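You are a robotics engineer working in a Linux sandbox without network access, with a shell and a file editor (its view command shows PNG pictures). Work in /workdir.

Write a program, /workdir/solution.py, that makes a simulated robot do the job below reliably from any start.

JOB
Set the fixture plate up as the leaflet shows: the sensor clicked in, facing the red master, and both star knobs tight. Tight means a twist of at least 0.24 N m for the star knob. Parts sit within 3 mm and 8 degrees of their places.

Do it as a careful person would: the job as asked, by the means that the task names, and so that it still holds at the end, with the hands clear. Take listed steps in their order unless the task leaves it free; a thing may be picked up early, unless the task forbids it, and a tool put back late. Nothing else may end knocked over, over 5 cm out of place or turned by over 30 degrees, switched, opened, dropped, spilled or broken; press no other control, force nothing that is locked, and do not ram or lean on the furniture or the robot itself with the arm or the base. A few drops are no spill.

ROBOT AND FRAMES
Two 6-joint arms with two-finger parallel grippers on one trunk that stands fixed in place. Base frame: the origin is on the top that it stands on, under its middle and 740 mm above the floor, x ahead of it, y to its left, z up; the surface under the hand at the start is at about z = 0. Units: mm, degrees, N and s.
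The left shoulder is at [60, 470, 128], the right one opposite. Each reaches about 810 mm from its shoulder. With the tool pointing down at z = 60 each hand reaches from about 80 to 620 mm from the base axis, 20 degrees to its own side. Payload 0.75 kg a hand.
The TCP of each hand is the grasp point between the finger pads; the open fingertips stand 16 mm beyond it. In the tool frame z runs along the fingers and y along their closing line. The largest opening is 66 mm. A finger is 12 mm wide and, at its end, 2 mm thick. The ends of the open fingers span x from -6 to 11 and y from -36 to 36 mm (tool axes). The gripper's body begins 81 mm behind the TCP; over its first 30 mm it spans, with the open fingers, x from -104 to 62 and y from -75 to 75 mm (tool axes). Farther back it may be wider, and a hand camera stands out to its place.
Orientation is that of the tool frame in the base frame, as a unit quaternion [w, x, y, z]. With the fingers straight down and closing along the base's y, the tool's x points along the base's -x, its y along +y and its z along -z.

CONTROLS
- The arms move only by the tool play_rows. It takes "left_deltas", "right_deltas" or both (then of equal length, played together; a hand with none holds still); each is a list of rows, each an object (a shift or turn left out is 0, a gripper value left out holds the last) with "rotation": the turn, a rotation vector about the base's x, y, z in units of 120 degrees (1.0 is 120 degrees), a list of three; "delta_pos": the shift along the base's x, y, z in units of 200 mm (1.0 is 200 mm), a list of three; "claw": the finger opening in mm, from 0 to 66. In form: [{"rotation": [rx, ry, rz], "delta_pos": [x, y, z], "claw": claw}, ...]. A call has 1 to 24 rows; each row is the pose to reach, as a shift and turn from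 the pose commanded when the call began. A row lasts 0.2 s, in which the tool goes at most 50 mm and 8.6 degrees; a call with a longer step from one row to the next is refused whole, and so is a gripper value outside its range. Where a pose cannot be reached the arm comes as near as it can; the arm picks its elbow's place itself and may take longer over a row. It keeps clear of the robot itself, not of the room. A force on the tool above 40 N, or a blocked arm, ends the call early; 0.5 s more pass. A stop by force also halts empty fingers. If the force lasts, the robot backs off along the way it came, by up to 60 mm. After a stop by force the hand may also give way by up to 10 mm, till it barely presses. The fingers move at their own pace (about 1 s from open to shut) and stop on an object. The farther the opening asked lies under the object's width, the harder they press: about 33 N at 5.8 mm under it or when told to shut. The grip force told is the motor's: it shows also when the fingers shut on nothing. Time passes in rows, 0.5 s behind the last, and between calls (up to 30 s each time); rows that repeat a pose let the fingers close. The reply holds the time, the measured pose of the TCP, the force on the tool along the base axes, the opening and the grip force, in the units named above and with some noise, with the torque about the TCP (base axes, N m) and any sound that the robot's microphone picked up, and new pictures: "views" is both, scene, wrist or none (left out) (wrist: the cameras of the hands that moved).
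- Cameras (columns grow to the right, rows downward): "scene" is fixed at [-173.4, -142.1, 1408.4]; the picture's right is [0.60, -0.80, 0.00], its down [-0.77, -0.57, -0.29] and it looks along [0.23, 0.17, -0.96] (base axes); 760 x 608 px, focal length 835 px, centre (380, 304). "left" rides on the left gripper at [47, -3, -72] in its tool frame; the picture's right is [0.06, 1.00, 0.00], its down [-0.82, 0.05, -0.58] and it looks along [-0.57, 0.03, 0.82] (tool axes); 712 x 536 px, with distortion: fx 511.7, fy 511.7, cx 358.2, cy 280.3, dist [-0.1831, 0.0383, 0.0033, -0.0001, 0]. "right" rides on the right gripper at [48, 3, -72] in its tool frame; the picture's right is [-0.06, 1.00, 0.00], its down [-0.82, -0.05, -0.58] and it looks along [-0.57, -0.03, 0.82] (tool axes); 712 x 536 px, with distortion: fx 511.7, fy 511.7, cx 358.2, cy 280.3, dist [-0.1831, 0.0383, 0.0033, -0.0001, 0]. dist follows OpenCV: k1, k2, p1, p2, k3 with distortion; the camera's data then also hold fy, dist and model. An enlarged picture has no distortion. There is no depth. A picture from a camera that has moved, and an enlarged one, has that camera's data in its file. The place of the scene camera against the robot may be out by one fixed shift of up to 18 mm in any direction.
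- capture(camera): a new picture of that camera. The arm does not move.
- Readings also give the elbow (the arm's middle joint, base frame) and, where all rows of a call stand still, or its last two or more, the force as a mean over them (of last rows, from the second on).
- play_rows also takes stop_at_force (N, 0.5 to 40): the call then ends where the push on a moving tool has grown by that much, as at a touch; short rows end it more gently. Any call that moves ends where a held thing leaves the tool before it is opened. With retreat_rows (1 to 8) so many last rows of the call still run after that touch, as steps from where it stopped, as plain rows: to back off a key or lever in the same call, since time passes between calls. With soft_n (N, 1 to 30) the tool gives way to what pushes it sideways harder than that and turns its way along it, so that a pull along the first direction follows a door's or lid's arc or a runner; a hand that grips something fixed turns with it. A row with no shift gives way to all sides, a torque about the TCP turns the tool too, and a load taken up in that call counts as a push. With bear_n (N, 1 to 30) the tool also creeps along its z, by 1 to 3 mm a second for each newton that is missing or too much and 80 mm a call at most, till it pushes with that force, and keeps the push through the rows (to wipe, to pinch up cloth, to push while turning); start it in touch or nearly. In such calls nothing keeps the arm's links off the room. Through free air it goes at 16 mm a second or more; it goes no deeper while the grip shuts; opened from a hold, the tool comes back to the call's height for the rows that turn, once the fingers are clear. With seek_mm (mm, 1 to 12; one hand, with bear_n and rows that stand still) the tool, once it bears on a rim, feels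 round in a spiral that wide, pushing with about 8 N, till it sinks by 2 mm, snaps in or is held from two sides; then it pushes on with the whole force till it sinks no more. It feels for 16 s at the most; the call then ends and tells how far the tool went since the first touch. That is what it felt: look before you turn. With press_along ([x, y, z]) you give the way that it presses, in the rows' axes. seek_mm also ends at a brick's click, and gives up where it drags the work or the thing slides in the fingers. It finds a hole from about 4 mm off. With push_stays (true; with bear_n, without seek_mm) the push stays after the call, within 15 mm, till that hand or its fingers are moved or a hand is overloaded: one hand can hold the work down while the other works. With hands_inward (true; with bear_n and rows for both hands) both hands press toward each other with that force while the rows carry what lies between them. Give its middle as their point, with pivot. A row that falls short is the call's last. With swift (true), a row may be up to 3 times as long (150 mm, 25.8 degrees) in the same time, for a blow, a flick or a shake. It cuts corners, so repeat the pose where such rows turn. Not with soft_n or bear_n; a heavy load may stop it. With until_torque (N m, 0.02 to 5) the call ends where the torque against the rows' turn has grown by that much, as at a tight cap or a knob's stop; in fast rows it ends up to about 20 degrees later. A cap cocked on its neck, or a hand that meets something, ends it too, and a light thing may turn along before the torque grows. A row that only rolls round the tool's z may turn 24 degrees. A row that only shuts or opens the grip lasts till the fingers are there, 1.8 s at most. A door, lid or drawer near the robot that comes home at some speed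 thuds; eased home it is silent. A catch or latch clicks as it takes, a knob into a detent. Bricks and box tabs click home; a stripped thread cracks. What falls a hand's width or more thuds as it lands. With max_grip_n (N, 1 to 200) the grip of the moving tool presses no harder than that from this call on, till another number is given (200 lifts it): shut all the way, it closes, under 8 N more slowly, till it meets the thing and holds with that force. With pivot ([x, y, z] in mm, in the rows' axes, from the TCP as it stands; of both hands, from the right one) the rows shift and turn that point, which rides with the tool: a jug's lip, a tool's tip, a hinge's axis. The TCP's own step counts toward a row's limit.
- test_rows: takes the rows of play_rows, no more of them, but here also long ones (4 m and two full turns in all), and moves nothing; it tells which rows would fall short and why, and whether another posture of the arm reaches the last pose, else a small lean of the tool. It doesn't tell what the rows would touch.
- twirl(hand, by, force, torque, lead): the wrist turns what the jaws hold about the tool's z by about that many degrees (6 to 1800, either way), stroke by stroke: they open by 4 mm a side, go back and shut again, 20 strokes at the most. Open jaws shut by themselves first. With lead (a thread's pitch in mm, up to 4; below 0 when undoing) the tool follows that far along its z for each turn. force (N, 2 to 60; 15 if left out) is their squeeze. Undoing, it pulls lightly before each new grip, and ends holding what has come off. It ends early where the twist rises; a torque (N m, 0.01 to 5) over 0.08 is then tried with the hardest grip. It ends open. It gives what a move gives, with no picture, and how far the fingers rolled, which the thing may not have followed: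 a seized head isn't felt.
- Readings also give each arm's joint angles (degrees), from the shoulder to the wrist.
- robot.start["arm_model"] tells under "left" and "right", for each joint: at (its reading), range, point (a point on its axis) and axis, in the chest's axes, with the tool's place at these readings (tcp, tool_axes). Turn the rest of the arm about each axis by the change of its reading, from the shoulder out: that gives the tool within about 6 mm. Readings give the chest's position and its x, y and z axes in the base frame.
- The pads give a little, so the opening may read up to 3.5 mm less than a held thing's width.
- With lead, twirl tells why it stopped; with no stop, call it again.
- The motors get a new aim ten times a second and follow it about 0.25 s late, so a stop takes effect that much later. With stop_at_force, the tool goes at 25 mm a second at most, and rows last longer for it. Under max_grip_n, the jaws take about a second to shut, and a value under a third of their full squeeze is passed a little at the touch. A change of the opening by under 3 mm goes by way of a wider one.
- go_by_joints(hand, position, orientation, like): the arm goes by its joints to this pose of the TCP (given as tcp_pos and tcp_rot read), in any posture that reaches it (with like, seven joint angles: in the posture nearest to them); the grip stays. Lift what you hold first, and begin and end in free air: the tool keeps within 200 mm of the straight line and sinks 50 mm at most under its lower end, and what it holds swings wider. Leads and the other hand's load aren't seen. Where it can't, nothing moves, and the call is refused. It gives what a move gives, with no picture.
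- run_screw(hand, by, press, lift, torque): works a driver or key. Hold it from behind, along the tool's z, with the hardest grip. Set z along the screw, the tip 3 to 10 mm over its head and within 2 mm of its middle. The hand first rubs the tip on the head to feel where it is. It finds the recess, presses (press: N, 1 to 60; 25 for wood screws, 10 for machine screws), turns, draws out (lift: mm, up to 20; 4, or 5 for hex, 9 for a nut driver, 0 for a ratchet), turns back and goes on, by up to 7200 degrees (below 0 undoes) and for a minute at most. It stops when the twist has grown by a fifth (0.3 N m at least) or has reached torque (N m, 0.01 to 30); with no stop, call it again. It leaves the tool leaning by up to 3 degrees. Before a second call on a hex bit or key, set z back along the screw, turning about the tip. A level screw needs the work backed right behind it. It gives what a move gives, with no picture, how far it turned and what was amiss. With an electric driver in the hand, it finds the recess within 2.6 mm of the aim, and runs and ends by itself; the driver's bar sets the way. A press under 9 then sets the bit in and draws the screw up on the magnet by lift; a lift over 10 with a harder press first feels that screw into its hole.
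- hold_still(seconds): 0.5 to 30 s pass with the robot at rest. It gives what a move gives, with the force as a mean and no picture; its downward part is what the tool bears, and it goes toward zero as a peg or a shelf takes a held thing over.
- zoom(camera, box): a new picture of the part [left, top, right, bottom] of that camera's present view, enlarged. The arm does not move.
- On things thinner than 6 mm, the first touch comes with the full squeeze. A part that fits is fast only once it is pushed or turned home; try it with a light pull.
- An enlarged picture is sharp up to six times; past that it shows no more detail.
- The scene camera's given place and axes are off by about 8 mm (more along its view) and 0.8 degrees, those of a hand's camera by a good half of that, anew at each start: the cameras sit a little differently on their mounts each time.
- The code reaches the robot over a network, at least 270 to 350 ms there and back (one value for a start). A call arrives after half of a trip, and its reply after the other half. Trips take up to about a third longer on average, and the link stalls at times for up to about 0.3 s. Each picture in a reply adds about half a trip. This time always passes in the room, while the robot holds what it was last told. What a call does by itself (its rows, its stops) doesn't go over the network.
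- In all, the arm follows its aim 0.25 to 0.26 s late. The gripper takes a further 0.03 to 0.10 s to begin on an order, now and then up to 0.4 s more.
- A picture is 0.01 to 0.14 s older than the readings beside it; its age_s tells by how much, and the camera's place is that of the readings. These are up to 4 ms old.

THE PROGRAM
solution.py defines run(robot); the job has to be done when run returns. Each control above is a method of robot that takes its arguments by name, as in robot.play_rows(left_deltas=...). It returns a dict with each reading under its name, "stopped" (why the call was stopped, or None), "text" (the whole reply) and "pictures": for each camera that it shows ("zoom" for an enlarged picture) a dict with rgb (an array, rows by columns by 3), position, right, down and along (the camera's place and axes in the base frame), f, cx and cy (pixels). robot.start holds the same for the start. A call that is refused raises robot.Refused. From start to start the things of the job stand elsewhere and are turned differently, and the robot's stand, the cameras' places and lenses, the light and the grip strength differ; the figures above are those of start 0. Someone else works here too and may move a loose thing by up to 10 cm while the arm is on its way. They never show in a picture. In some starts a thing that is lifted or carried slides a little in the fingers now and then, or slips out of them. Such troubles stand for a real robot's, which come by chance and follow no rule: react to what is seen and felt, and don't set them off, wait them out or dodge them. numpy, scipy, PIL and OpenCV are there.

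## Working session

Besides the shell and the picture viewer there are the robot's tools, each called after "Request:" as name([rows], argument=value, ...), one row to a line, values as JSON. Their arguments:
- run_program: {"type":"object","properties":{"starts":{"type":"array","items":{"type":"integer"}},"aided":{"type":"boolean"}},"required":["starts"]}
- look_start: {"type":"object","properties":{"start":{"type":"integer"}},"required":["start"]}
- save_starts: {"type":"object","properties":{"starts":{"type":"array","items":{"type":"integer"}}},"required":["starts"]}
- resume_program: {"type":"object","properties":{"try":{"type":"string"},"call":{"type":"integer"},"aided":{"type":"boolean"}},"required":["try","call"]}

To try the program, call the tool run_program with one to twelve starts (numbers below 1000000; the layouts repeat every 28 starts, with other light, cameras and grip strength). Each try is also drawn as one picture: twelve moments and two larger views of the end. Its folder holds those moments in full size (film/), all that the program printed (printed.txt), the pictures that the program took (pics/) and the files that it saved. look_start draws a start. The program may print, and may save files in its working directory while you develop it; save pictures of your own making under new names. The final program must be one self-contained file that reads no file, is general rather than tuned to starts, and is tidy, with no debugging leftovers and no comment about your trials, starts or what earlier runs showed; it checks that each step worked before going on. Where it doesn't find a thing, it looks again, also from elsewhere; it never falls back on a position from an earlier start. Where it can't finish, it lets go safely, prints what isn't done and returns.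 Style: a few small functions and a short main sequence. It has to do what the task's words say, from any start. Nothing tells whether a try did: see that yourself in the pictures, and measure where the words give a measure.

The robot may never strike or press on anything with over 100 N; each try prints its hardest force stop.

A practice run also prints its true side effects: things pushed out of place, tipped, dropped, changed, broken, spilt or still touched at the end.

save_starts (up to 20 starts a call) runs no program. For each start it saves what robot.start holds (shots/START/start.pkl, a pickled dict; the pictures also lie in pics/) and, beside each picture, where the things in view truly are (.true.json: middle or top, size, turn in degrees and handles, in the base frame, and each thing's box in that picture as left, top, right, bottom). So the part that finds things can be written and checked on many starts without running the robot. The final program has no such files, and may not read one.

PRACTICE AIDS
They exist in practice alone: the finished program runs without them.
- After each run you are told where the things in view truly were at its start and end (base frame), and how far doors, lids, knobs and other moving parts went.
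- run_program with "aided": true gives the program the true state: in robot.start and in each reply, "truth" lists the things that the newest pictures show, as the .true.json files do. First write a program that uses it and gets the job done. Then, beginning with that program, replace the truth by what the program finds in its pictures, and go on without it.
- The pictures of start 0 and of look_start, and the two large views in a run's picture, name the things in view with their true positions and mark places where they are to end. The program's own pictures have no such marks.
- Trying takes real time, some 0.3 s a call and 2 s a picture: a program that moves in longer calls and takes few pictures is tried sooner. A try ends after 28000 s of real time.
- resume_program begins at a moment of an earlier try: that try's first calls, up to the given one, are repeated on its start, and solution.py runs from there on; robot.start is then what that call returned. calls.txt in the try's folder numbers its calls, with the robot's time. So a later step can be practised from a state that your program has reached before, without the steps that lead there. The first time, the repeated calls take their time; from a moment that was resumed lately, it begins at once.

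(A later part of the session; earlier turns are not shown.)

View /workdir/tmp/m1.png

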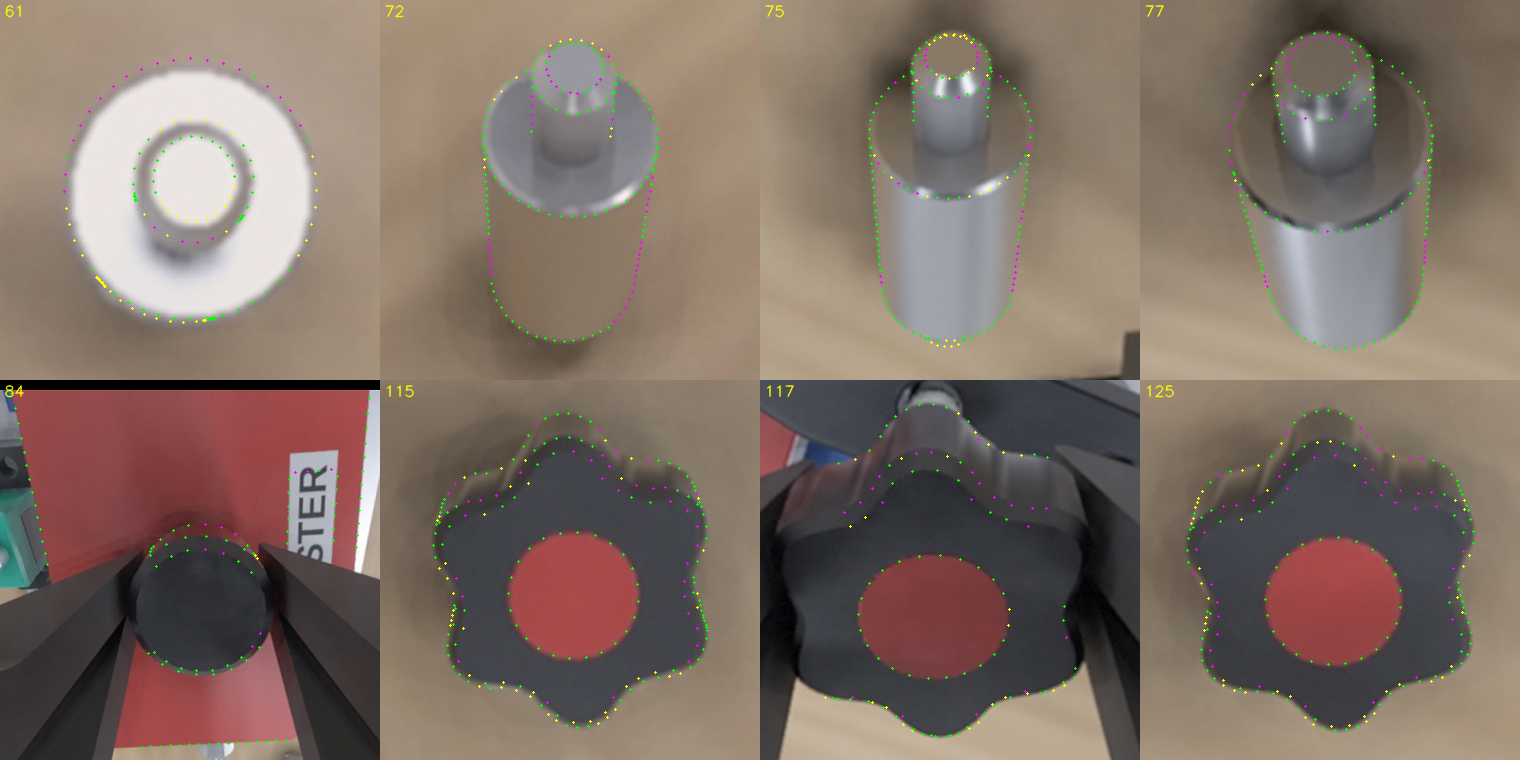

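View /workdir/tmp/m.png

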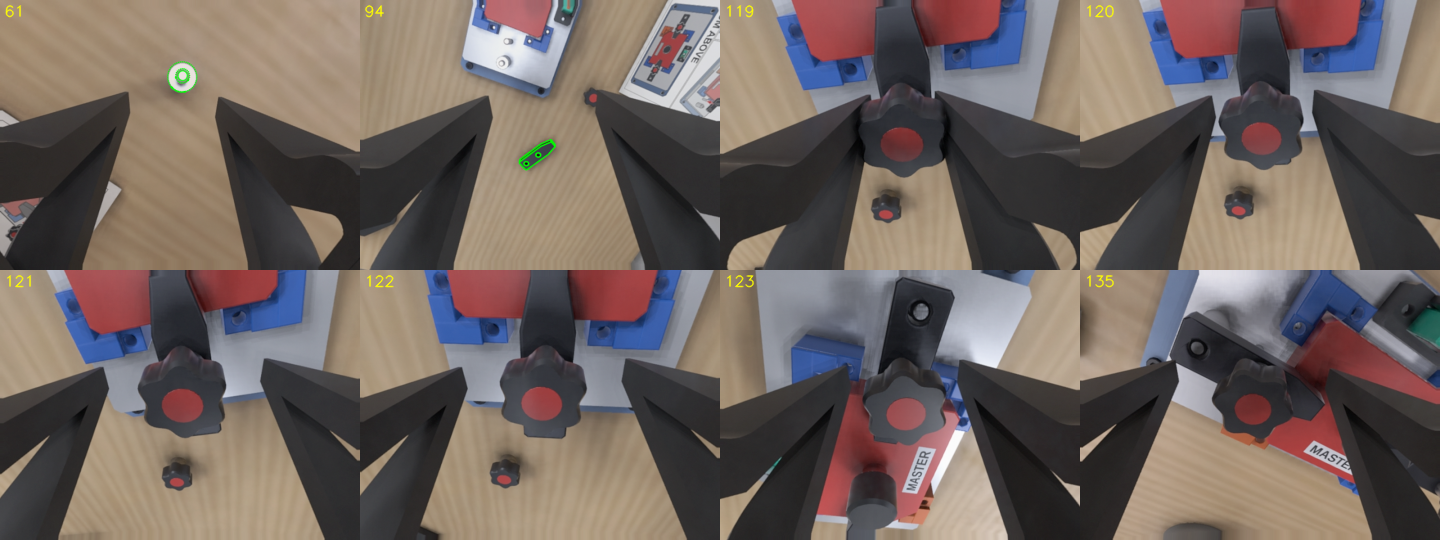

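```bash
cd /workdir; wc -l src/*.py dev/*.py; cat src/a_core.py src/b_kin.py
```

```text
   104 src/a_core.py
    52 src/b_kin.py
   119 src/c_shape.py
    32 src/d_models.py
   121 src/d_parts.py
   133 src/e_view.py
   135 src/f_arm.py
   100 src/g_room.py
   128 src/h_calibrate.py
    46 src/i_survey.py
    38 src/j_colours.py
   207 src/k_search.py
   150 src/m_plan.py
    93 src/m_zclose.py
   151 src/n_handle.py
   105 src/o_main.py
    35 dev/base0.py
    58 dev/base1.py
    65 dev/cal1.py
    44 dev/cal2.py
    11 dev/cal3.py
    41 dev/cal4.py
    28 dev/cal5.py
    11 dev/fake.py
    24 dev/kin0.py
    20 dev/lag.py
    17 dev/lib.py
    16 dev/logger.py
    28 dev/meas.py
    58 dev/meas2.py
    31 dev/meas3.py
    32 dev/meas4.py
    13 dev/meas5.py
    26 dev/meas6.py
    19 dev/mkstate.py
    14 dev/mont.py
    37 dev/photo.py
    16 dev/r_out.py
    13 dev/r_survey.py
    27 dev/r_try.py
     8 dev/show.py
    12 dev/state.py
    42 dev/t_ba.py
    45 dev/t_ba2.py
    48 dev/t_ba3.py
    50 dev/t_ba4.py
    12 dev/t_cal.py
    48 dev/t_cal2.py
    26 dev/t_col.py
    11 dev/t_find.py
    10 dev/t_leaf.py
     7 dev/t_list.py
     9 dev/t_look.py
    18 dev/t_path.py
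    19 dev/t_plan.py
    29 dev/t_play.py
     3 dev/t_show.py
    26 dev/t_why.py
    23 dev/tab.py
    89 dev/trace.py
    25 dev/truth.py
    29 dev/tune.py
    11 dev/vw.py
    14 dev/vz.py
  3012 total
"""Sets up the housing fixture plate as its leaflet shows.

Lengths are in mm and angles in degrees. A pose is a 4 x 4 matrix in the base frame.
"""
import functools
import itertools
from dataclasses import dataclass

import cv2
import numpy as np
from scipy.linalg import block_diag
from scipy.optimize import least_squares
from scipy.spatial import ConvexHull
from scipy.spatial.transform import Rotation

X, Y, Z = np.eye(3)
UP = Z
HANDS = ("left", "right")


class Trouble(Exception):
    """A step did not work; the message says what was seen or felt."""


class Impossible(Exception):
    """The job cannot go on; the message says why."""


# ---------------------------------------------------------------- poses

def shift(x=0.0, y=0.0, z=0.0):
    x, y, z = np.broadcast_arrays(x, y, z)
    out = np.tile(np.eye(4), x.shape + (1, 1))
    out[..., :3, 3] = np.stack([x, y, z], -1)
    return out


def turn(axis, degrees):
    i, j = {"x": (1, 2), "y": (2, 0), "z": (0, 1)}[axis]
    angle = np.radians(degrees)
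    out = np.tile(np.eye(4), np.shape(angle) + (1, 1))
    out[..., i, i] = out[..., j, j] = np.cos(angle)
    out[..., j, i], out[..., i, j] = np.sin(angle), -np.sin(angle)
    return out


def pose(position, rotation_vector=(0, 0, 0)):
    out = shift(*position)
    out[:3, :3] = Rotation.from_rotvec(rotation_vector, degrees=True).as_matrix()
    return out


def turn_onto(direction, goal):
    return pose((0, 0, 0), Rotation.align_vectors([goal], [direction])[0].as_rotvec(degrees=True))


def inverse(frame):
    return np.linalg.inv(frame)


def apply(frame, points):
    return points @ np.swapaxes(frame[..., :3, :3], -1, -2) + (
        frame[..., None, :3, 3] if frame.ndim > 2 else frame[:3, 3])


def norm(vectors):
    return np.linalg.norm(vectors, axis=-1)


def unit(vectors):
    return vectors / (norm(vectors)[..., None] + 1e-12)


def difference(goal, frame):
    """The shift and the turn, in base axes, that take frame to goal."""
    spin = Rotation.from_matrix(goal[:3, :3] @ frame[:3, :3].T).as_rotvec(degrees=True)
    return goal[:3, 3] - frame[:3, 3], spin


def moved(frame, by=(0, 0, 0), spin=(0, 0, 0)):
    """The frame shifted and turned about its own origin, in base axes."""
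    out = pose(frame[:3, 3] + by, spin)
    out[:3, :3] = out[:3, :3] @ frame[:3, :3]
    return out


def raised(frame, height):
    return shift(z=height) @ frame


def wrap(angle, period=360.0):
    return (angle + period / 2) % period - period / 2


def heading(frame):
    return np.degrees(np.arctan2(frame[..., 1, 0], frame[..., 0, 0]))


def lean(frame):
    """The angle between the frame's z and the vertical."""
    return np.degrees(np.arccos(np.clip(frame[..., 2, 2], -1, 1)))


TOOL_DOWN = turn("y", 180)


# ---------------------------------------------------------------- kinematics

UPPER_ARM, FOREARM, WRIST_TO_TCP = np.array([59.55, 300.0]), 300.0, 199.8
JOINT_LOW = np.array([-170, -95, 32, -160, 15, -168])
JOINT_HIGH = np.array([170, 65, 165, 160, 120, 168])
# Spread of an arm's errors: joint zeros, camera shift, camera turn, foot shift, links, skew of axes, foot tilt.
ERROR_SPREAD = np.r_[1.5, 1, 1, 3, 3, 3, [4] * 3, [0.45] * 3, [2] * 3, [0.7] * 2, [0.1] * 4, [0.3] * 2]
NO_ERRORS = np.zeros(len(ERROR_SPREAD))


def chain(shoulder, joints, errors=NO_ERRORS):
    """The frames of the elbow, the wrist and the tool at these joint angles."""
    q = np.moveaxis(joints + errors[:6], -1, 0)
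    foot, links, skew, tilt = np.split(errors[12:], [3, 5, 9])
    elbow = (shift(*(shoulder + foot)) @ turn("x", tilt[0]) @ turn("y", tilt[1]) @ turn("z", q[0])
             @ turn("x", skew[0]) @ turn("y", q[1]) @ shift(UPPER_ARM[0], 0, UPPER_ARM[1] + links[0]))
    wrist = elbow @ turn("x", skew[1]) @ turn("y", q[2]) @ shift(z=FOREARM + links[1])
    tool = (wrist @ turn("z", q[3]) @ turn("x", skew[2]) @ turn("y", q[4]) @ turn("x", skew[3])
            @ turn("z", q[5]) @ shift(z=WRIST_TO_TCP))
    return elbow, wrist, tool


def solve_joints(shoulder, tool):
    """The joint angles, elbow up, of an arm without errors. Too far a pose gives a straight arm."""
    wrist = tool[..., :3, 3] - WRIST_TO_TCP * tool[..., :3, 2] - shoulder
    out, upper = norm(wrist[..., :2]), norm(UPPER_ARM)
    crank = np.arctan2(*UPPER_ARM)
    bend = np.arccos(np.clip((norm(wrist) ** 2 - upper ** 2 - FOREARM ** 2) / (2 * upper * FOREARM), -1, 1))
    rise = np.arctan2(out, wrist[..., 2]) - np.arctan2(FOREARM * np.sin(bend), upper + FOREARM * np.cos(bend))
    q1, q2, q3 = np.degrees([np.arctan2(wrist[..., 1], wrist[..., 0]), rise - crank, bend + crank])
    rest = turn("y", -q2 - q3) @ turn("z", -q1) @ tool
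    q4, q5, q6 = np.degrees([np.arctan2(rest[..., 1, 2], rest[..., 0, 2]),
                             np.arccos(np.clip(rest[..., 2, 2], -1, 1)),
                             np.arctan2(rest[..., 2, 1], -rest[..., 2, 0])])
    return np.stack([q1, q2, q3, q4, q5, q6], -1)


def joint_room(joints):
    """How many degrees the nearest joint is from its limit."""
    return np.minimum(joints - JOINT_LOW, JOINT_HIGH - joints).min(-1)


def read_pose(reply, hand):
    w, x, y, z = reply[hand + "_tcp_rot"]
    return pose(reply[hand + "_tcp_pos"], Rotation.from_quat([x, y, z, w]).as_rotvec(degrees=True))


def camera_pose(picture):
    axes = Rotation.from_matrix(np.array([picture["right"], picture["down"], picture["along"]]).T)
    return pose(picture["position"], axes.as_rotvec(degrees=True))
```

```bash
cd /workdir; cat src/c_shape.py src/d_models.py src/d_parts.py
```

```text
# ---------------------------------------------------------------- shapes

def ring(radius, z=0.0, x=0.0, y=0.0, sides=24):
    angle = np.arange(sides) * 2 * np.pi / sides
    return np.c_[x + radius * np.cos(angle), y + radius * np.sin(angle), np.full(sides, z)]


def oblong(x0, x1, y0, y1, z=0.0, cut=0.0):
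    """A rectangle at height z with its corners cut off."""
    corners = [(x0, y0 + cut), (x0 + cut, y0), (x1 - cut, y0), (x1, y0 + cut),
               (x1, y1 - cut), (x1 - cut, y1), (x0 + cut, y1), (x0, y1 - cut)]
    return np.c_[corners[::1 if cut else 2], np.full(8 if cut else 4, z)]


def prism(outline, z0, z1):
    return np.vstack([np.c_[np.array(outline)[:, :2], np.full(len(outline), z)] for z in (z0, z1)])


def box(x0, x1, y0, y1, z0, z1, cut=0.0):
    return prism(oblong(x0, x1, y0, y1, cut=cut), z0, z1)


def turned(*profile, x=0.0, y=0.0, sides=24):
    """The corners of a round body, from pairs of radius and height."""
    return np.vstack([ring(radius, z, x, y, sides) for radius, z in profile])


def edge_samples(start, end, normal_a, normal_b, step):
    """Rows of point, direction and the normals of the two faces that meet there."""
    count = max(1, round(norm(end - start) / step))
    points = start + (np.arange(count)[:, None] + 0.5) / count * (end - start)
    return np.hstack([points, np.tile(np.r_[unit(end - start), normal_a, normal_b], (count, 1))])


class Solid:
    """A convex body, given by its corners."""

    def __init__(self, corners):
        self.hull = ConvexHull(corners)
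        self.corners = corners[self.hull.vertices]
        self.planes = np.unique(self.hull.equations.round(5) + 0.0, axis=0)
        self.middle = (corners.min(0) + corners.max(0)) / 2
        self.radius = norm(corners - self.middle).max()
        self.frame = np.vstack([self.corners, self.edges(max(3.0, self.radius / 12))[:, :3]])

    def edges(self, step):
        hull, normals = self.hull, self.hull.equations[:, :3]
        return np.vstack([
            edge_samples(*hull.points[np.delete(hull.simplices[a], k)], normals[a], normals[b], step)
            for a, others in enumerate(hull.neighbors) for k, b in enumerate(others)
            if a < b and normals[a] @ normals[b] < 0.9999])

    def distance(self, points):
        """A lower bound of each point's distance from the body; below zero inside it."""
        return (points @ self.planes[:, :3].T + self.planes[:, 3]).max(-1)

    def hides(self, points, eye):
        """Which points have this body between them and the eye."""
        height = points @ self.planes[:, :3].T + self.planes[:, 3] + 0.05
        rate = self.planes[:, :3] @ eye + self.planes[:, 3] + 0.05 - height
        at = -height / np.where(np.abs(rate) < 1e-9, 1e-9, rate)
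        return np.where(rate < 0, at, 0).max(-1) < np.where(rate >= 0, at, 1).min(-1)


class Shape:
    """Convex solids that touch one another, and outlines (holes, labels) drawn on their faces."""

    def __init__(self, solids, marks=(), step=1.5):
        self.solids, self.marks = solids, marks
        self.corners = np.vstack([solid.corners for solid in solids])
        self.middle = (self.corners.min(0) + self.corners.max(0)) / 2
        self.radius = norm(self.corners - self.middle).max()
        rows = []
        for solid in solids:
            samples = solid.edges(step)
            for other in solids:
                if other is not solid:
                    samples = samples[other.distance(samples[:, :3]) > 0.02]
            rows.append(samples)
        for outline in marks:
            normal = unit(np.cross(outline[1] - outline[0], outline[2] - outline[1]))
            rows += [edge_samples(a, b, normal, -normal, step) for a, b in zip(outline, np.roll(outline, -1, 0))]
        self.samples = np.vstack(rows)
        self.is_mark = (self.samples[:, 6:9] * self.samples[:, 9:]).sum(1) < -0.999

    def seen_edges(self, eye):
        """The samples on outlines and sharp creases that show from eye, given in the shape's frame."""
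        points, normal_a, normal_b = self.samples[:, :3], self.samples[:, 6:9], self.samples[:, 9:]
        sight = unit(eye - points)
        a, b = (sight * normal_a).sum(1), (sight * normal_b).sum(1)
        crease = (np.minimum(a, b) > 0) & ((normal_a * normal_b).sum(1) < 0.8)
        samples = self.samples[np.where(self.is_mark, a > 0.15, (a * b < 0) | crease)]
        return samples[~self.hides(samples[:, :3], eye)]

    def hides(self, points, eye):
        hidden, rays = np.zeros(len(points), bool), unit(points - eye)
        for solid in self.solids:
            near = norm(np.cross(rays, solid.middle - eye)) < solid.radius
            if near.any():
                hidden[near] |= solid.hides(points[near], eye)
        return hidden


def gap(shape, poses, other, at, cap=25.0):
    """The room, up to cap, between a shape at each of these poses and another shape."""
    there = inverse(at) @ poses
    room = np.full(len(poses), cap)
    if norm(apply(there, shape.middle[None]) - other.middle).min() > shape.radius + other.radius + cap:
        return room
    back = inverse(there)
    for mine, theirs in itertools.product(shape.solids, other.solids):
        near = np.maximum(theirs.distance(apply(there, mine.middle[None]))[:, 0] - mine.radius,
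                          mine.distance(apply(back, theirs.middle[None]))[:, 0] - theirs.radius) < room
        if near.any():
            room[near] = np.min([room[near], theirs.distance(apply(there[near], mine.frame)).min(1),
                                 mine.distance(apply(back[near], theirs.frame)).min(1)], 0)
    return room


# ---------------------------------------------------------------- the robot and the plate

PAD_MIDDLE = 2.5  # along the tool's x


@functools.lru_cache(maxsize=None)
def fingers(opening):
    one = np.vstack([oblong(-2, 8.5, 0, 1.5, 16), oblong(-21, 27, 4.5, 25, -38), oblong(-27, 27, 4.5, 25, -48),
                     oblong(-21, 21, 5, 25, -75)]) + [0, opening / 2, 0]
    return Shape([Solid(one), Solid(one * [1, -1, 1])], step=10)


GRIPPER_BODY = Shape([Solid(box(-33, 33, -77, 77, -103, -70)), Solid(box(33, 63, -14, 14, -98, -70)),
                      Solid(box(-106, -33, -26, 26, -142, -84)), Solid(box(-33, 33, -42, 42, -235, -103))], step=50)
ARM_FOOT = Shape([Solid(box(-102, 102, -102, 102, 0, 22, 59)), Solid(turned((80, 22), (80, 170), sides=12)),
                  Solid(box(-215, -80, -65, 65, 0, 80))], step=50)
TRUNK = Shape([Solid(turned((47, 0), (47, 50), sides=12)), Solid(turned((30, 50), (30, 800), sides=12))], step=50)
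# Where things may stand, as long as the table has not been looked over.
UNSEEN = Shape([Solid(box(-100, 900, -900, 900, 0, 95)),
                Solid(np.vstack([oblong(400, 900, -500, 500), oblong(600, 900, -500, 500, 290)]))], step=500)

PLATE_TOP, DOWEL_HEIGHT, STUD_HEIGHT = 32.0, 11.0, 52.0
BUSHINGS = np.array([(x, y, 0.0) for x in (-24, 0, 24) for y in (42, -42)] + [(0, 102, 0), (0, -102, 0)])
DOWELS = [(a * x, b * y) for x, y in ((26.5, 62), (47, 41.5)) for a in (1, -1) for b in (1, -1)] + [(62, 19), (62, -19)]
PLATE = Shape(
    [Solid(box(-64, 78, -120, 120, -17, 0, 4)), Solid(box(-70, 82, -138, 138, -PLATE_TOP, -17, 8))]
    + [Solid(turned((4, 0), (4, STUD_HEIGHT - 1.2), (2.8, STUD_HEIGHT), y=y, sides=12)) for y in (72, -72)]
    + [Solid(turned((3, 0), (3, DOWEL_HEIGHT - 1.4), (1.6, DOWEL_HEIGHT), x=x, y=y, sides=8)) for x, y in DOWELS],
    [ring(6.1, 0, x, y) for x, y, _ in BUSHINGS], step=5)
PLATE_FACE = Shape(PLATE.solids[:1], step=50)


# ---------------------------------------------------------------- the parts

@dataclass(eq=False)
class Kind:
    """A kind of part. Its frame is the one that it has on the plate, with the origin on its seat."""
    name: str
    shape: Shape
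    colours: str  # its main colour, then others that show on it
    undersides: list  # directions that can point down when it rests on the table
    grips: list = ()  # where the fingers can take it: middle, closing direction, width, cost
    entry: float = 12  # how far over its seat it begins to go in
    turns: int = 1  # how many turns about its z leave it looking the same
    twin: np.ndarray = None  # a turn that leaves it looking nearly the same
    plain: list = ()  # points of its main colour, where its twin has another

    def symmetries(self):
        return turn("z", np.arange(self.turns) * 360 / self.turns)

    def rests(self):
        """Its poses on the table with its middle over the origin, upright first."""
        normals, out = ConvexHull(self.shape.corners).equations[:, :3], []
        for side in self.undersides:
            face = normals[(normals @ side).argmax()]
            frame = turn_onto(side if self.turns == ROUND else face, -UP)
            middle = apply(frame, self.shape.middle)
            out.append(shift(-middle[0], -middle[1], -apply(frame, self.shape.corners)[:, 2].min()) @ frame)
        return np.array(out)

    def settled(self, where):
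        """The pose made exact, if the part rests on the table in it."""
        if self.turns == ROUND and 10 < lean(where) < 170:
            where = where @ turn("z", np.degrees(np.arctan2(-where[2, 1], -where[2, 0])))
        for same, rest in itertools.product(where @ self.symmetries, self.rests):
            middle, height = apply(same, self.shape.middle), apply(rest, self.shape.middle)[2]
            if same[2, :3] @ rest[2, :3] > np.cos(np.radians(6)) and abs(middle[2] - height) < 3.5:
                return shift(*middle[:2]) @ turn("z", heading(same @ inverse(rest))) @ rest
        return where


ROUND = 24


def stem(end, base):
    """A peg of 8 mm from height base to its chamfered end."""
    return turned((4, base), (4, end + 1.3 * np.sign(base - end)), (2.7, end))


def locator(name, colour, web):
    solids = [box(-12, 1, -12, 22, 0, 21), box(1, 22, -12, 1, 0, 21),
              np.vstack([oblong(-12, 1, -12, 9.5, 21), oblong(-12, -1.5, -12, 9.5, 24)]),
              np.vstack([oblong(-1.5, 9.5, -12, 1, 21), oblong(-1.5, 9.5, -12, -1.5, 24)])]
    grips = [((5, -5.5, 11), X, 34, 0), ((-5.5, 5, 11), Y, 34, 0), ((-4, -4, 12), Z, 24, 1)]
    if web:
        solids.append(np.vstack([prism([(1, 1), (side, 1), (1, side)], 0, top) for side, top in ((13, 17), (11, 20))]))
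    else:
        grips += [((-5.5, 13, 12), X, 13, 4), ((13, -5.5, 12), Y, 13, 4)]
    holes = [ring(3.2, z, x, y)[::way] for x, y in ((15, -5.5), (-5.5, 15)) for z, way in ((21, 1), (0, -1))]
    return Kind(name, Shape([Solid(corners) for corners in solids], holes), colour, [-Z, Z, -X, -Y, X + Y], grips,
                entry=11, twin=pose((0, 0, 24), 180 * unit(X + Y)))


PIN = Kind("rest pin", Shape([Solid(turned((8, 0), (8, 11), (7.3, 12))), Solid(stem(-12, 0))]),
           "brass", [-Z, Z, X], [((0, 0, 6), Y, 16, 0), ((0, 0, 9), Y, 16, 1), ((0, 0, -6), Y, 8, 1)], turns=ROUND)
POST = Kind("heel post",
            Shape([Solid(turned((9, 0), (9, 31), (7.6, 32))), Solid(stem(-12, 0)), Solid(stem(42, 32))]),
            "light dark", [-Z, X], [((0, 0, 18), Y, 18, 0), ((0, 0, 26), Y, 18, 1), ((0, 0, 10), Y, 18, 1)],
            turns=ROUND, twin=shift(z=32) @ turn("y", 180))
ORANGE = locator("orange corner locator", "orange", web=True)
BLUE = locator("blue corner locator", "blue", web=False)
HOLDER = Kind("sensor holder",
              Shape([Solid(box(-12, 12, -25, 25, 0, 16, 2)), Solid(box(8.5, 11.5, -14, 14, 16, 27.3))],
                    [ring(3.3, z, 0, y)[::way] for y in (19, -19) for z, way in ((16, 1), (0, -1))]
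                    + [oblong(-6.9, 6.9, -12.4, 12.4, 16)]),
              "dark light", [-Z, X, -X, Y, -Y, Z - X / 2], [((0, 0, 9), X, 24, 0), ((0, 0, 9), Y, 50, 0.5)],
              entry=11, twin=turn("z", 180))
SENSOR = Kind("sensor",
              Shape([Solid(box(-6.5, 6.5, -12, 12, 0, 33.2, 1)), Solid(turned((4, 33.2), (4, 40.6), (3.4, 41.2))),
                     Solid(box(-2, 2, -10, -6, 33.2, 34.4))],
                    [np.array([(-6.5, 8, 13), (-6.5, -8, 13), (-6.5, -8, 25), (-6.5, 8, 25)])]),
              "green light dark red orange", [-Z, X, -X, Y, -Y],
              [((0, 0, 26), Y, 24, 0), ((0, 0, 18), Y, 24, 0), ((0, 0, 28), X, 13, 1), ((3, 0, 27), Y, 24, 1),
               ((-3, 0, 27), Y, 24, 1)],
              twin=turn("z", 180), plain=[(0, 8, 33.6), (6.7, 3, 19), (6.7, -3, 19)])
MASTER = Kind("master",
              Shape([Solid(prism([(-40, 40), (-40, -51), (-36, -55), (36, -55), (40, -51), (40, 51), (36, 55),
                                  (-25, 55)], 0, 19.6)),
                     Solid(turned((8, 19.6), (8, 32))), Solid(turned((14, 32), (14, 50), (12, 52)))],
                    [oblong(-34, -22.5, -23, 23, 19.6)], step=3),
              "red orange dark light", [-Z],
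              [((0, 0, 42), turn("z", angle)[:3, 0], 28, 0) for angle in range(0, 180, 15)], twin=turn("z", 180))
STRAP = Kind("clamp strap",
             Shape([Solid(prism([(-40, -9), (-38, -11), (16, -11), (36, -6), (36, 6), (16, 11), (-38, 11), (-40, 9)],
                                0, 11.9))],
                   [ring(4.6, z, x)[::way] for x in (0, -30) for z, way in ((11.9, 1), (0, -1))]),
             "dark light", [-Z, Y],
             [((-8, 0, 8), Y, 22, 0), ((-25, 0, 8), Y, 22, 1), ((8, 0, 8), Y, 22, 1), ((-15, 0, 6), Z, 12, 1)], entry=20)
KNOB = Kind("star knob",
            Shape([Solid(turned((8.5, 0), (8.5, 13))), Solid(turned((13, 13), (13, 24), (12, 25)))]
                  + [Solid(turned((5, 13), (5, 24), (4, 25), x=x, y=y, sides=12)) for x, y, _ in ring(11, sides=6)],
                  [ring(7, 25.3)]),
            "dark red light", [-Z, Z, Y], [((0, 0, 19), Y, 29, 0), ((0, 0, 6), Y, 17, 2)], entry=8, turns=6)
RACK = Kind("pin rack", Shape([Solid(box(-100, 100, -22, 22, 0, 17, 2))], step=4), "light dark", [-Z], turns=2)
KINDS_BY_CLARITY = [RACK, MASTER, ORANGE, BLUE, SENSOR, PIN, STRAP, HOLDER, KNOB, POST]
LEAFLET = Shape([Solid(np.vstack([oblong(-6, 193, -212, 212), oblong(147, 193, -212, 212, 265)]))], step=10)

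# The leaflet's steps: what goes where on the plate.
STEPS = [
    [(PIN, shift(x, y)) for x, y in ((24, 42), (-24, 42), (0, -42))],
    [(ORANGE, shift(-41.5, 56.5) @ turn("z", 270))]
    + [(BLUE, shift(41.5 * x, 56.5 * y) @ turn("z", yaw)) for x, y, yaw in ((-1, -1, 0), (1, -1, 90), (1, 1, 180))],
    [(HOLDER, shift(62))],
    [(SENSOR, shift(62, 0, 5))],
    [(POST, shift(0, y)) for y in (102, -102)],
    [(MASTER, shift(z=12))],
    [(STRAP, shift(0, 72 * side, 32) @ turn("z", -90 * side)) for side in (1, -1)],
    [(KNOB, shift(0, y, 44)) for y in (72, -72)],
]
```

```bash
cd /workdir; cat src/e_view.py src/f_arm.py
```

```text
# ---------------------------------------------------------------- pictures

def pick(image, pixels):
    x, y = np.moveaxis(np.clip(pixels, 0, np.array(image.shape[1::-1]) - 1).round().astype(int), -1, 0)
    return image[y, x]


class View:
    """A picture without distortion, and the pose that its camera had."""

    maps = {}

    def __init__(self, picture, where):
        self.pose, self.f = where, picture["f"]
        self.centre = np.array([picture["cx"], picture["cy"]]) - 0.5
        self.rgb = np.ascontiguousarray(picture["rgb"], np.uint8)
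        self.blind = np.zeros(self.rgb.shape[:2], np.uint8)
        if "dist" in picture:
            self.straighten(picture["dist"])
        self.blind[:3] = self.blind[-3:] = self.blind[:, :3] = self.blind[:, -3:] = 1
        self.border = self.blind

    def straighten(self, distortion, margin=(44, 32)):
        key = (self.f, *self.centre, *distortion)
        if key not in self.maps:
            old, new = (np.array([[self.f, 0, x], [0, self.f, y], [0, 0, 1]])
                        for x, y in (self.centre, self.centre + margin))
            size = tuple(np.array(self.blind.shape[::-1]) + 2 * np.array(margin))
            self.maps[key] = cv2.initUndistortRectifyMap(old, np.array(distortion), None, new, size, cv2.CV_32FC1)
        self.rgb = cv2.remap(self.rgb, *self.maps[key], cv2.INTER_CUBIC, borderMode=cv2.BORDER_REPLICATE)
        self.blind = cv2.remap(self.blind, *self.maps[key], cv2.INTER_NEAREST, borderValue=1)
        self.centre = self.centre + margin

    def colours(self):
        return colour_map(self)

    def project(self, points):
        local = (points - self.pose[:3, 3]) @ self.pose[:3, :3]
        return self.centre + self.f * local[..., :2] / np.maximum(local[..., 2:], 1.0)

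    def rays(self, pixels):
        flat = (np.asarray(pixels, float) - self.centre) / self.f
        return np.concatenate([flat, np.ones_like(flat[..., :1])], -1) @ self.pose[:3, :3].T

    def at_height(self, pixels, z):
        rays = self.rays(pixels)
        return self.pose[:3, 3] + rays * ((z - self.pose[2, 3]) / np.minimum(rays[..., 2], -0.02))[..., None]

    def shows(self, pixels):
        return pick(self.blind, pixels) == 0

    def outline(self, shape, where):
        """The shape's silhouette as a mask."""
        mask = np.zeros_like(self.blind)
        for solid in shape.solids:
            points = apply(where, solid.frame)
            points = points[(points - self.pose[:3, 3]) @ self.pose[:3, 2] > 10]
            if len(points) > 2:
                pixels = self.project(points).clip(-20000, 20000).round().astype(np.int32)
                cv2.fillConvexPoly(mask, cv2.convexHull(pixels), 1)
        return mask

    def nearest_edges(self, pixels, normals, reach):
        """How far along its normal each pixel has a clear edge, and whether it has one."""
        steps = np.arange(-np.ceil(reach) - 2, np.ceil(reach) + 3)
        along = normals[:, None, ::-1] * [1, -1]
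        lines = pixels[:, None] + normals[:, None] * steps[:, None]
        profile = np.mean([cv2.remap(self.rgb, (lines + side * along).astype(np.float32), None, cv2.INTER_LINEAR,
                                     borderMode=cv2.BORDER_REPLICATE) for side in (-1.2, 0, 1.2)], 0)
        slope = norm(profile[:, 2:] - profile[:, :-2])
        before, here, after = slope[:, :-2], slope[:, 1:-1], slope[:, 2:]
        strength = here / (norm(profile[:, 2:-2]) * 0.03 + 5)
        offsets = steps[2:-2] + 0.5 * (after - before) / np.maximum(2 * here - before - after, 1e-6)
        peak = (here >= before) & (here > after) & (strength > 1) & (np.abs(offsets) < reach)
        merit = np.where(peak, np.sqrt(strength) * np.exp(-1.5 * np.minimum(np.abs(offsets / reach), 2) ** 2), 0)
        best = np.arange(len(pixels)), merit.argmax(1)
        return np.where(peak[best], offsets[best], 0), peak[best]


def match_edges(shape, where, view, reach, blockers, slip):
    """For the shape's edge samples in view: the way to the picture's edge in pixels, whether there is one, and
    how that way shrinks with a shift (mm) and a turn (degrees) of the shape and with a slip of the picture."""
    eye = view.pose[:3, 3]
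    samples = shape.seen_edges(apply(inverse(where), eye))
    points, directions = apply(where, samples[:, :3]), samples[:, 3:6] @ where[:3, :3].T
    pixels = view.project(points)
    along = view.project(points + 0.1 * directions) - pixels
    depth = (points - eye) @ view.pose[:3, 2]
    keep = view.shows(pixels) & (norm(along) * depth > 0.03 * view.f)
    for other, at in blockers:
        keep &= ~other.hides(apply(inverse(at), points), apply(inverse(at), eye))
    if not keep.any():
        return np.zeros(0), np.zeros(0, bool), np.zeros((0, 6)), np.zeros((0, 2))
    points, pixels, normals = points[keep], pixels[keep], unit(along[keep, ::-1] * [1, -1])
    offsets, found = view.nearest_edges(pixels + slip, normals, reach)
    rate = np.c_[view.f * normals, -(normals * (pixels - view.centre)).sum(1)] @ view.pose[:3, :3].T
    rate /= depth[keep, None]
    return offsets, found, np.c_[rate, np.radians(np.cross(points - apply(where, shape.middle), rate))], normals


@dataclass
class Fit:
    pose: np.ndarray
    score: float
    samples: int


def fit_edges(shape, start, views, spread, reaches=(8, 5, 3, 2, 1.5, 1.5), axes=np.eye(3), blockers=(), slack=0.0):
    """The pose at which the shape's edges lie best on those of the pictures.

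    spread tells how far it may lie from start: three shifts and three turns along the given axes.
    slack tells by how many pixels each picture may be out.
    The score is the share of the shape's edges that the pictures bear out."""
    both = np.kron(np.eye(2), axes)
    slack = np.repeat(np.broadcast_to(slack, len(views)), 2) + 1e-3
    prior = block_diag(both @ np.diag(1 / np.square(spread, dtype=float)) @ both.T, np.diag(slack ** -2))
    centred, change = start @ shift(*shape.middle), np.zeros(len(prior))
    for reach in reaches:
        where = moved(centred, change[:3], change[3:6]) @ shift(*-shape.middle)
        offsets, found, rates, normals = zip(*(match_edges(shape, where, view, reach, blockers, slip)
                                               for view, slip in zip(views, change[6:].reshape(-1, 2))))
        offsets, found = np.concatenate(offsets), np.concatenate(found)
        rates, step = np.c_[np.vstack(rates), block_diag(*normals)], np.zeros(len(prior))
        for _ in range(4):
            weights = found / (1 + ((offsets - rates @ step) / (0.25 * reach)) ** 2) / (0.7 * reach) ** 2
            step = np.linalg.solve(rates.T @ (rates * weights[:, None]) + prior,
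                                   rates.T @ (weights * offsets) - prior @ change)
        change = change + step
    score = (found * np.exp(-0.5 * (offsets - rates @ step) ** 2 / 0.7 ** 2)).sum() / (len(found) + 10)
    return Fit(moved(centred, change[:3], change[3:6]) @ shift(*-shape.middle), score, len(found))


# ---------------------------------------------------------------- arms

OPEN = 66


@dataclass(eq=False)
class Part:
    kind: Kind
    pose: np.ndarray = None  # None while it is carried, or while its place is not known
    seat: np.ndarray = None  # its place on the plate, once it is in it
    fast: bool = False  # whether it has clicked in, or is screwed tight

    @property
    def middle(self):
        return apply(self.pose, self.kind.shape.middle)


@dataclass
class Load:
    """A part in a hand: its pose in the tool's frame, and the fingers' opening when they took it."""
    part: Part
    in_hand: np.ndarray
    width: float


class Arm:
    """One arm. It reads its poses with errors; the poses that go in and out of here are true ones."""

    def __init__(self, robot, hand):
        start = robot.start
        self.robot, self.hand = robot, hand
        self.shoulder = np.add(start["chest position"], start["arm_model"][hand]["point"][1])
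        self.mount = inverse(read_pose(start, hand)) @ camera_pose(start["pictures"][hand])
        self.errors = NO_ERRORS
        self.load = self.wood = self.open_view = None
        self.note(start)

    def note(self, reply):
        self.read, self.width = read_pose(reply, self.hand), reply[self.hand + "_width"]
        self.joints = solve_joints(self.shoulder, self.read)

    def call(self, control, **arguments):
        """Runs one of the robot's controls, and checks that the hand still has what it carries."""
        try:
            reply = getattr(self.robot, control)(**arguments)
        except self.robot.Refused as refusal:
            raise Trouble(f"{control} was refused: {refusal}") from None
        self.note(reply)
        if self.load and self.width < self.load.width - 4.5:
            name, self.load = self.load.part.kind.name, None
            raise Trouble(f"the {name} has left the {self.hand} hand")
        return reply

    @property
    def tool(self):
        return chain(self.shoulder, self.joints, self.errors)[2]

    def camera(self, joints, errors):
        return chain(self.shoulder, joints, errors)[2] @ moved(self.mount, errors[6:9], errors[9:12])

    def joints_for(self, tool):
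        aim = tool
        for _ in range(5):
            joints = solve_joints(self.shoulder, aim)
            aim = aim @ inverse(chain(self.shoulder, joints, self.errors)[2]) @ tool
        return joints

    def rough_joints(self, tool):
        return solve_joints(self.shoulder + self.errors[12:15], tool) - self.errors[:6]

    def readings_at(self, tools):
        return chain(self.shoulder, self.joints_for(np.array(tools)))[2]

    def play_readings(self, readings, claw=None, **options):
        """Plays one row for each reading. They count from where the hand is, so its lag is made up for."""
        rows = [{"delta_pos": (by / 200).tolist(), "rotation": (spin / 120).tolist()}
                for by, spin in (difference(aim, self.read) for aim in readings)]
        if claw is not None:
            rows[0]["claw"] = float(claw)
        reply = self.call("play_rows", **{self.hand + "_deltas": rows}, **options)
        if reply["stopped"] and not options.keys() & {"bear_n", "until_torque"}:
            raise Trouble(f"the {self.hand} arm was stopped: {reply['stopped']}")
        return reply

    def play(self, tools, claw=None, **options):
        return self.play_readings(self.readings_at(tools), claw, **options)

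    def stay(self, rows, claw=None, **options):
        return self.play_readings([self.read] * rows, claw, **options)

    def line(self, goal, step=40.0):
        by, spin = difference(goal, self.tool)
        count = int(max(norm(by) / step, norm(spin) / 7)) + 1
        return [moved(self.tool, by * share, spin * share) for share in np.arange(1, count + 1) / count]

    def joint_path(self, stops):
        legs = [np.linspace(a, b, int((np.abs(b - a) / [1.5, 1.5, 2, 4, 3, 4]).max()) + 2)[1:]
                for a, b in zip(stops, stops[1:])]
        return chain(self.shoulder, np.vstack([stops[0], *legs]), self.errors)[2]

    def follow(self, path, claw=None):
        """Goes along a path of closely spaced poses."""
        path = self.readings_at(path)
        for _ in range(12):
            rows, last = [], self.read
            while len(path) and len(rows) < 24:
                steps = [difference(there, last) for there in path[:12]]
                lengths = [max(norm(by) / 47, norm(spin) / 8.2) for by, spin in steps]
                count = [length > 1 for length in lengths + [2]].index(True)
                last = path[count - 1] if count else moved(last, *np.array(steps[0]) / lengths[0])
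                rows.append(last)
                path = path[count:]
            self.play_readings(rows, claw)
            if not len(path):
                return
        raise Trouble(f"the {self.hand} arm does not get along its way")

    def look(self):
        """A picture from the hand's camera with the arm at rest."""
        picture = self.stay(1, views="wrist")["pictures"][self.hand]
        joints = solve_joints(self.shoulder, camera_pose(picture) @ inverse(self.mount))
        view = View(picture, self.camera(joints, self.errors))
        view.arm, view.joints, view.opening = self, joints, self.width
        return place_view(view)


def place_view(view):
    """Gives a view its camera's pose by the arm's errors, and masks the fingers in it."""
    arm = view.arm
    view.pose = arm.camera(view.joints, arm.errors)
    tool = chain(arm.shoulder, view.joints, arm.errors)[2]
    view.blind = view.border | cv2.dilate(view.outline(fingers(round(view.opening)), tool), np.ones((9, 9)))
    return view
```

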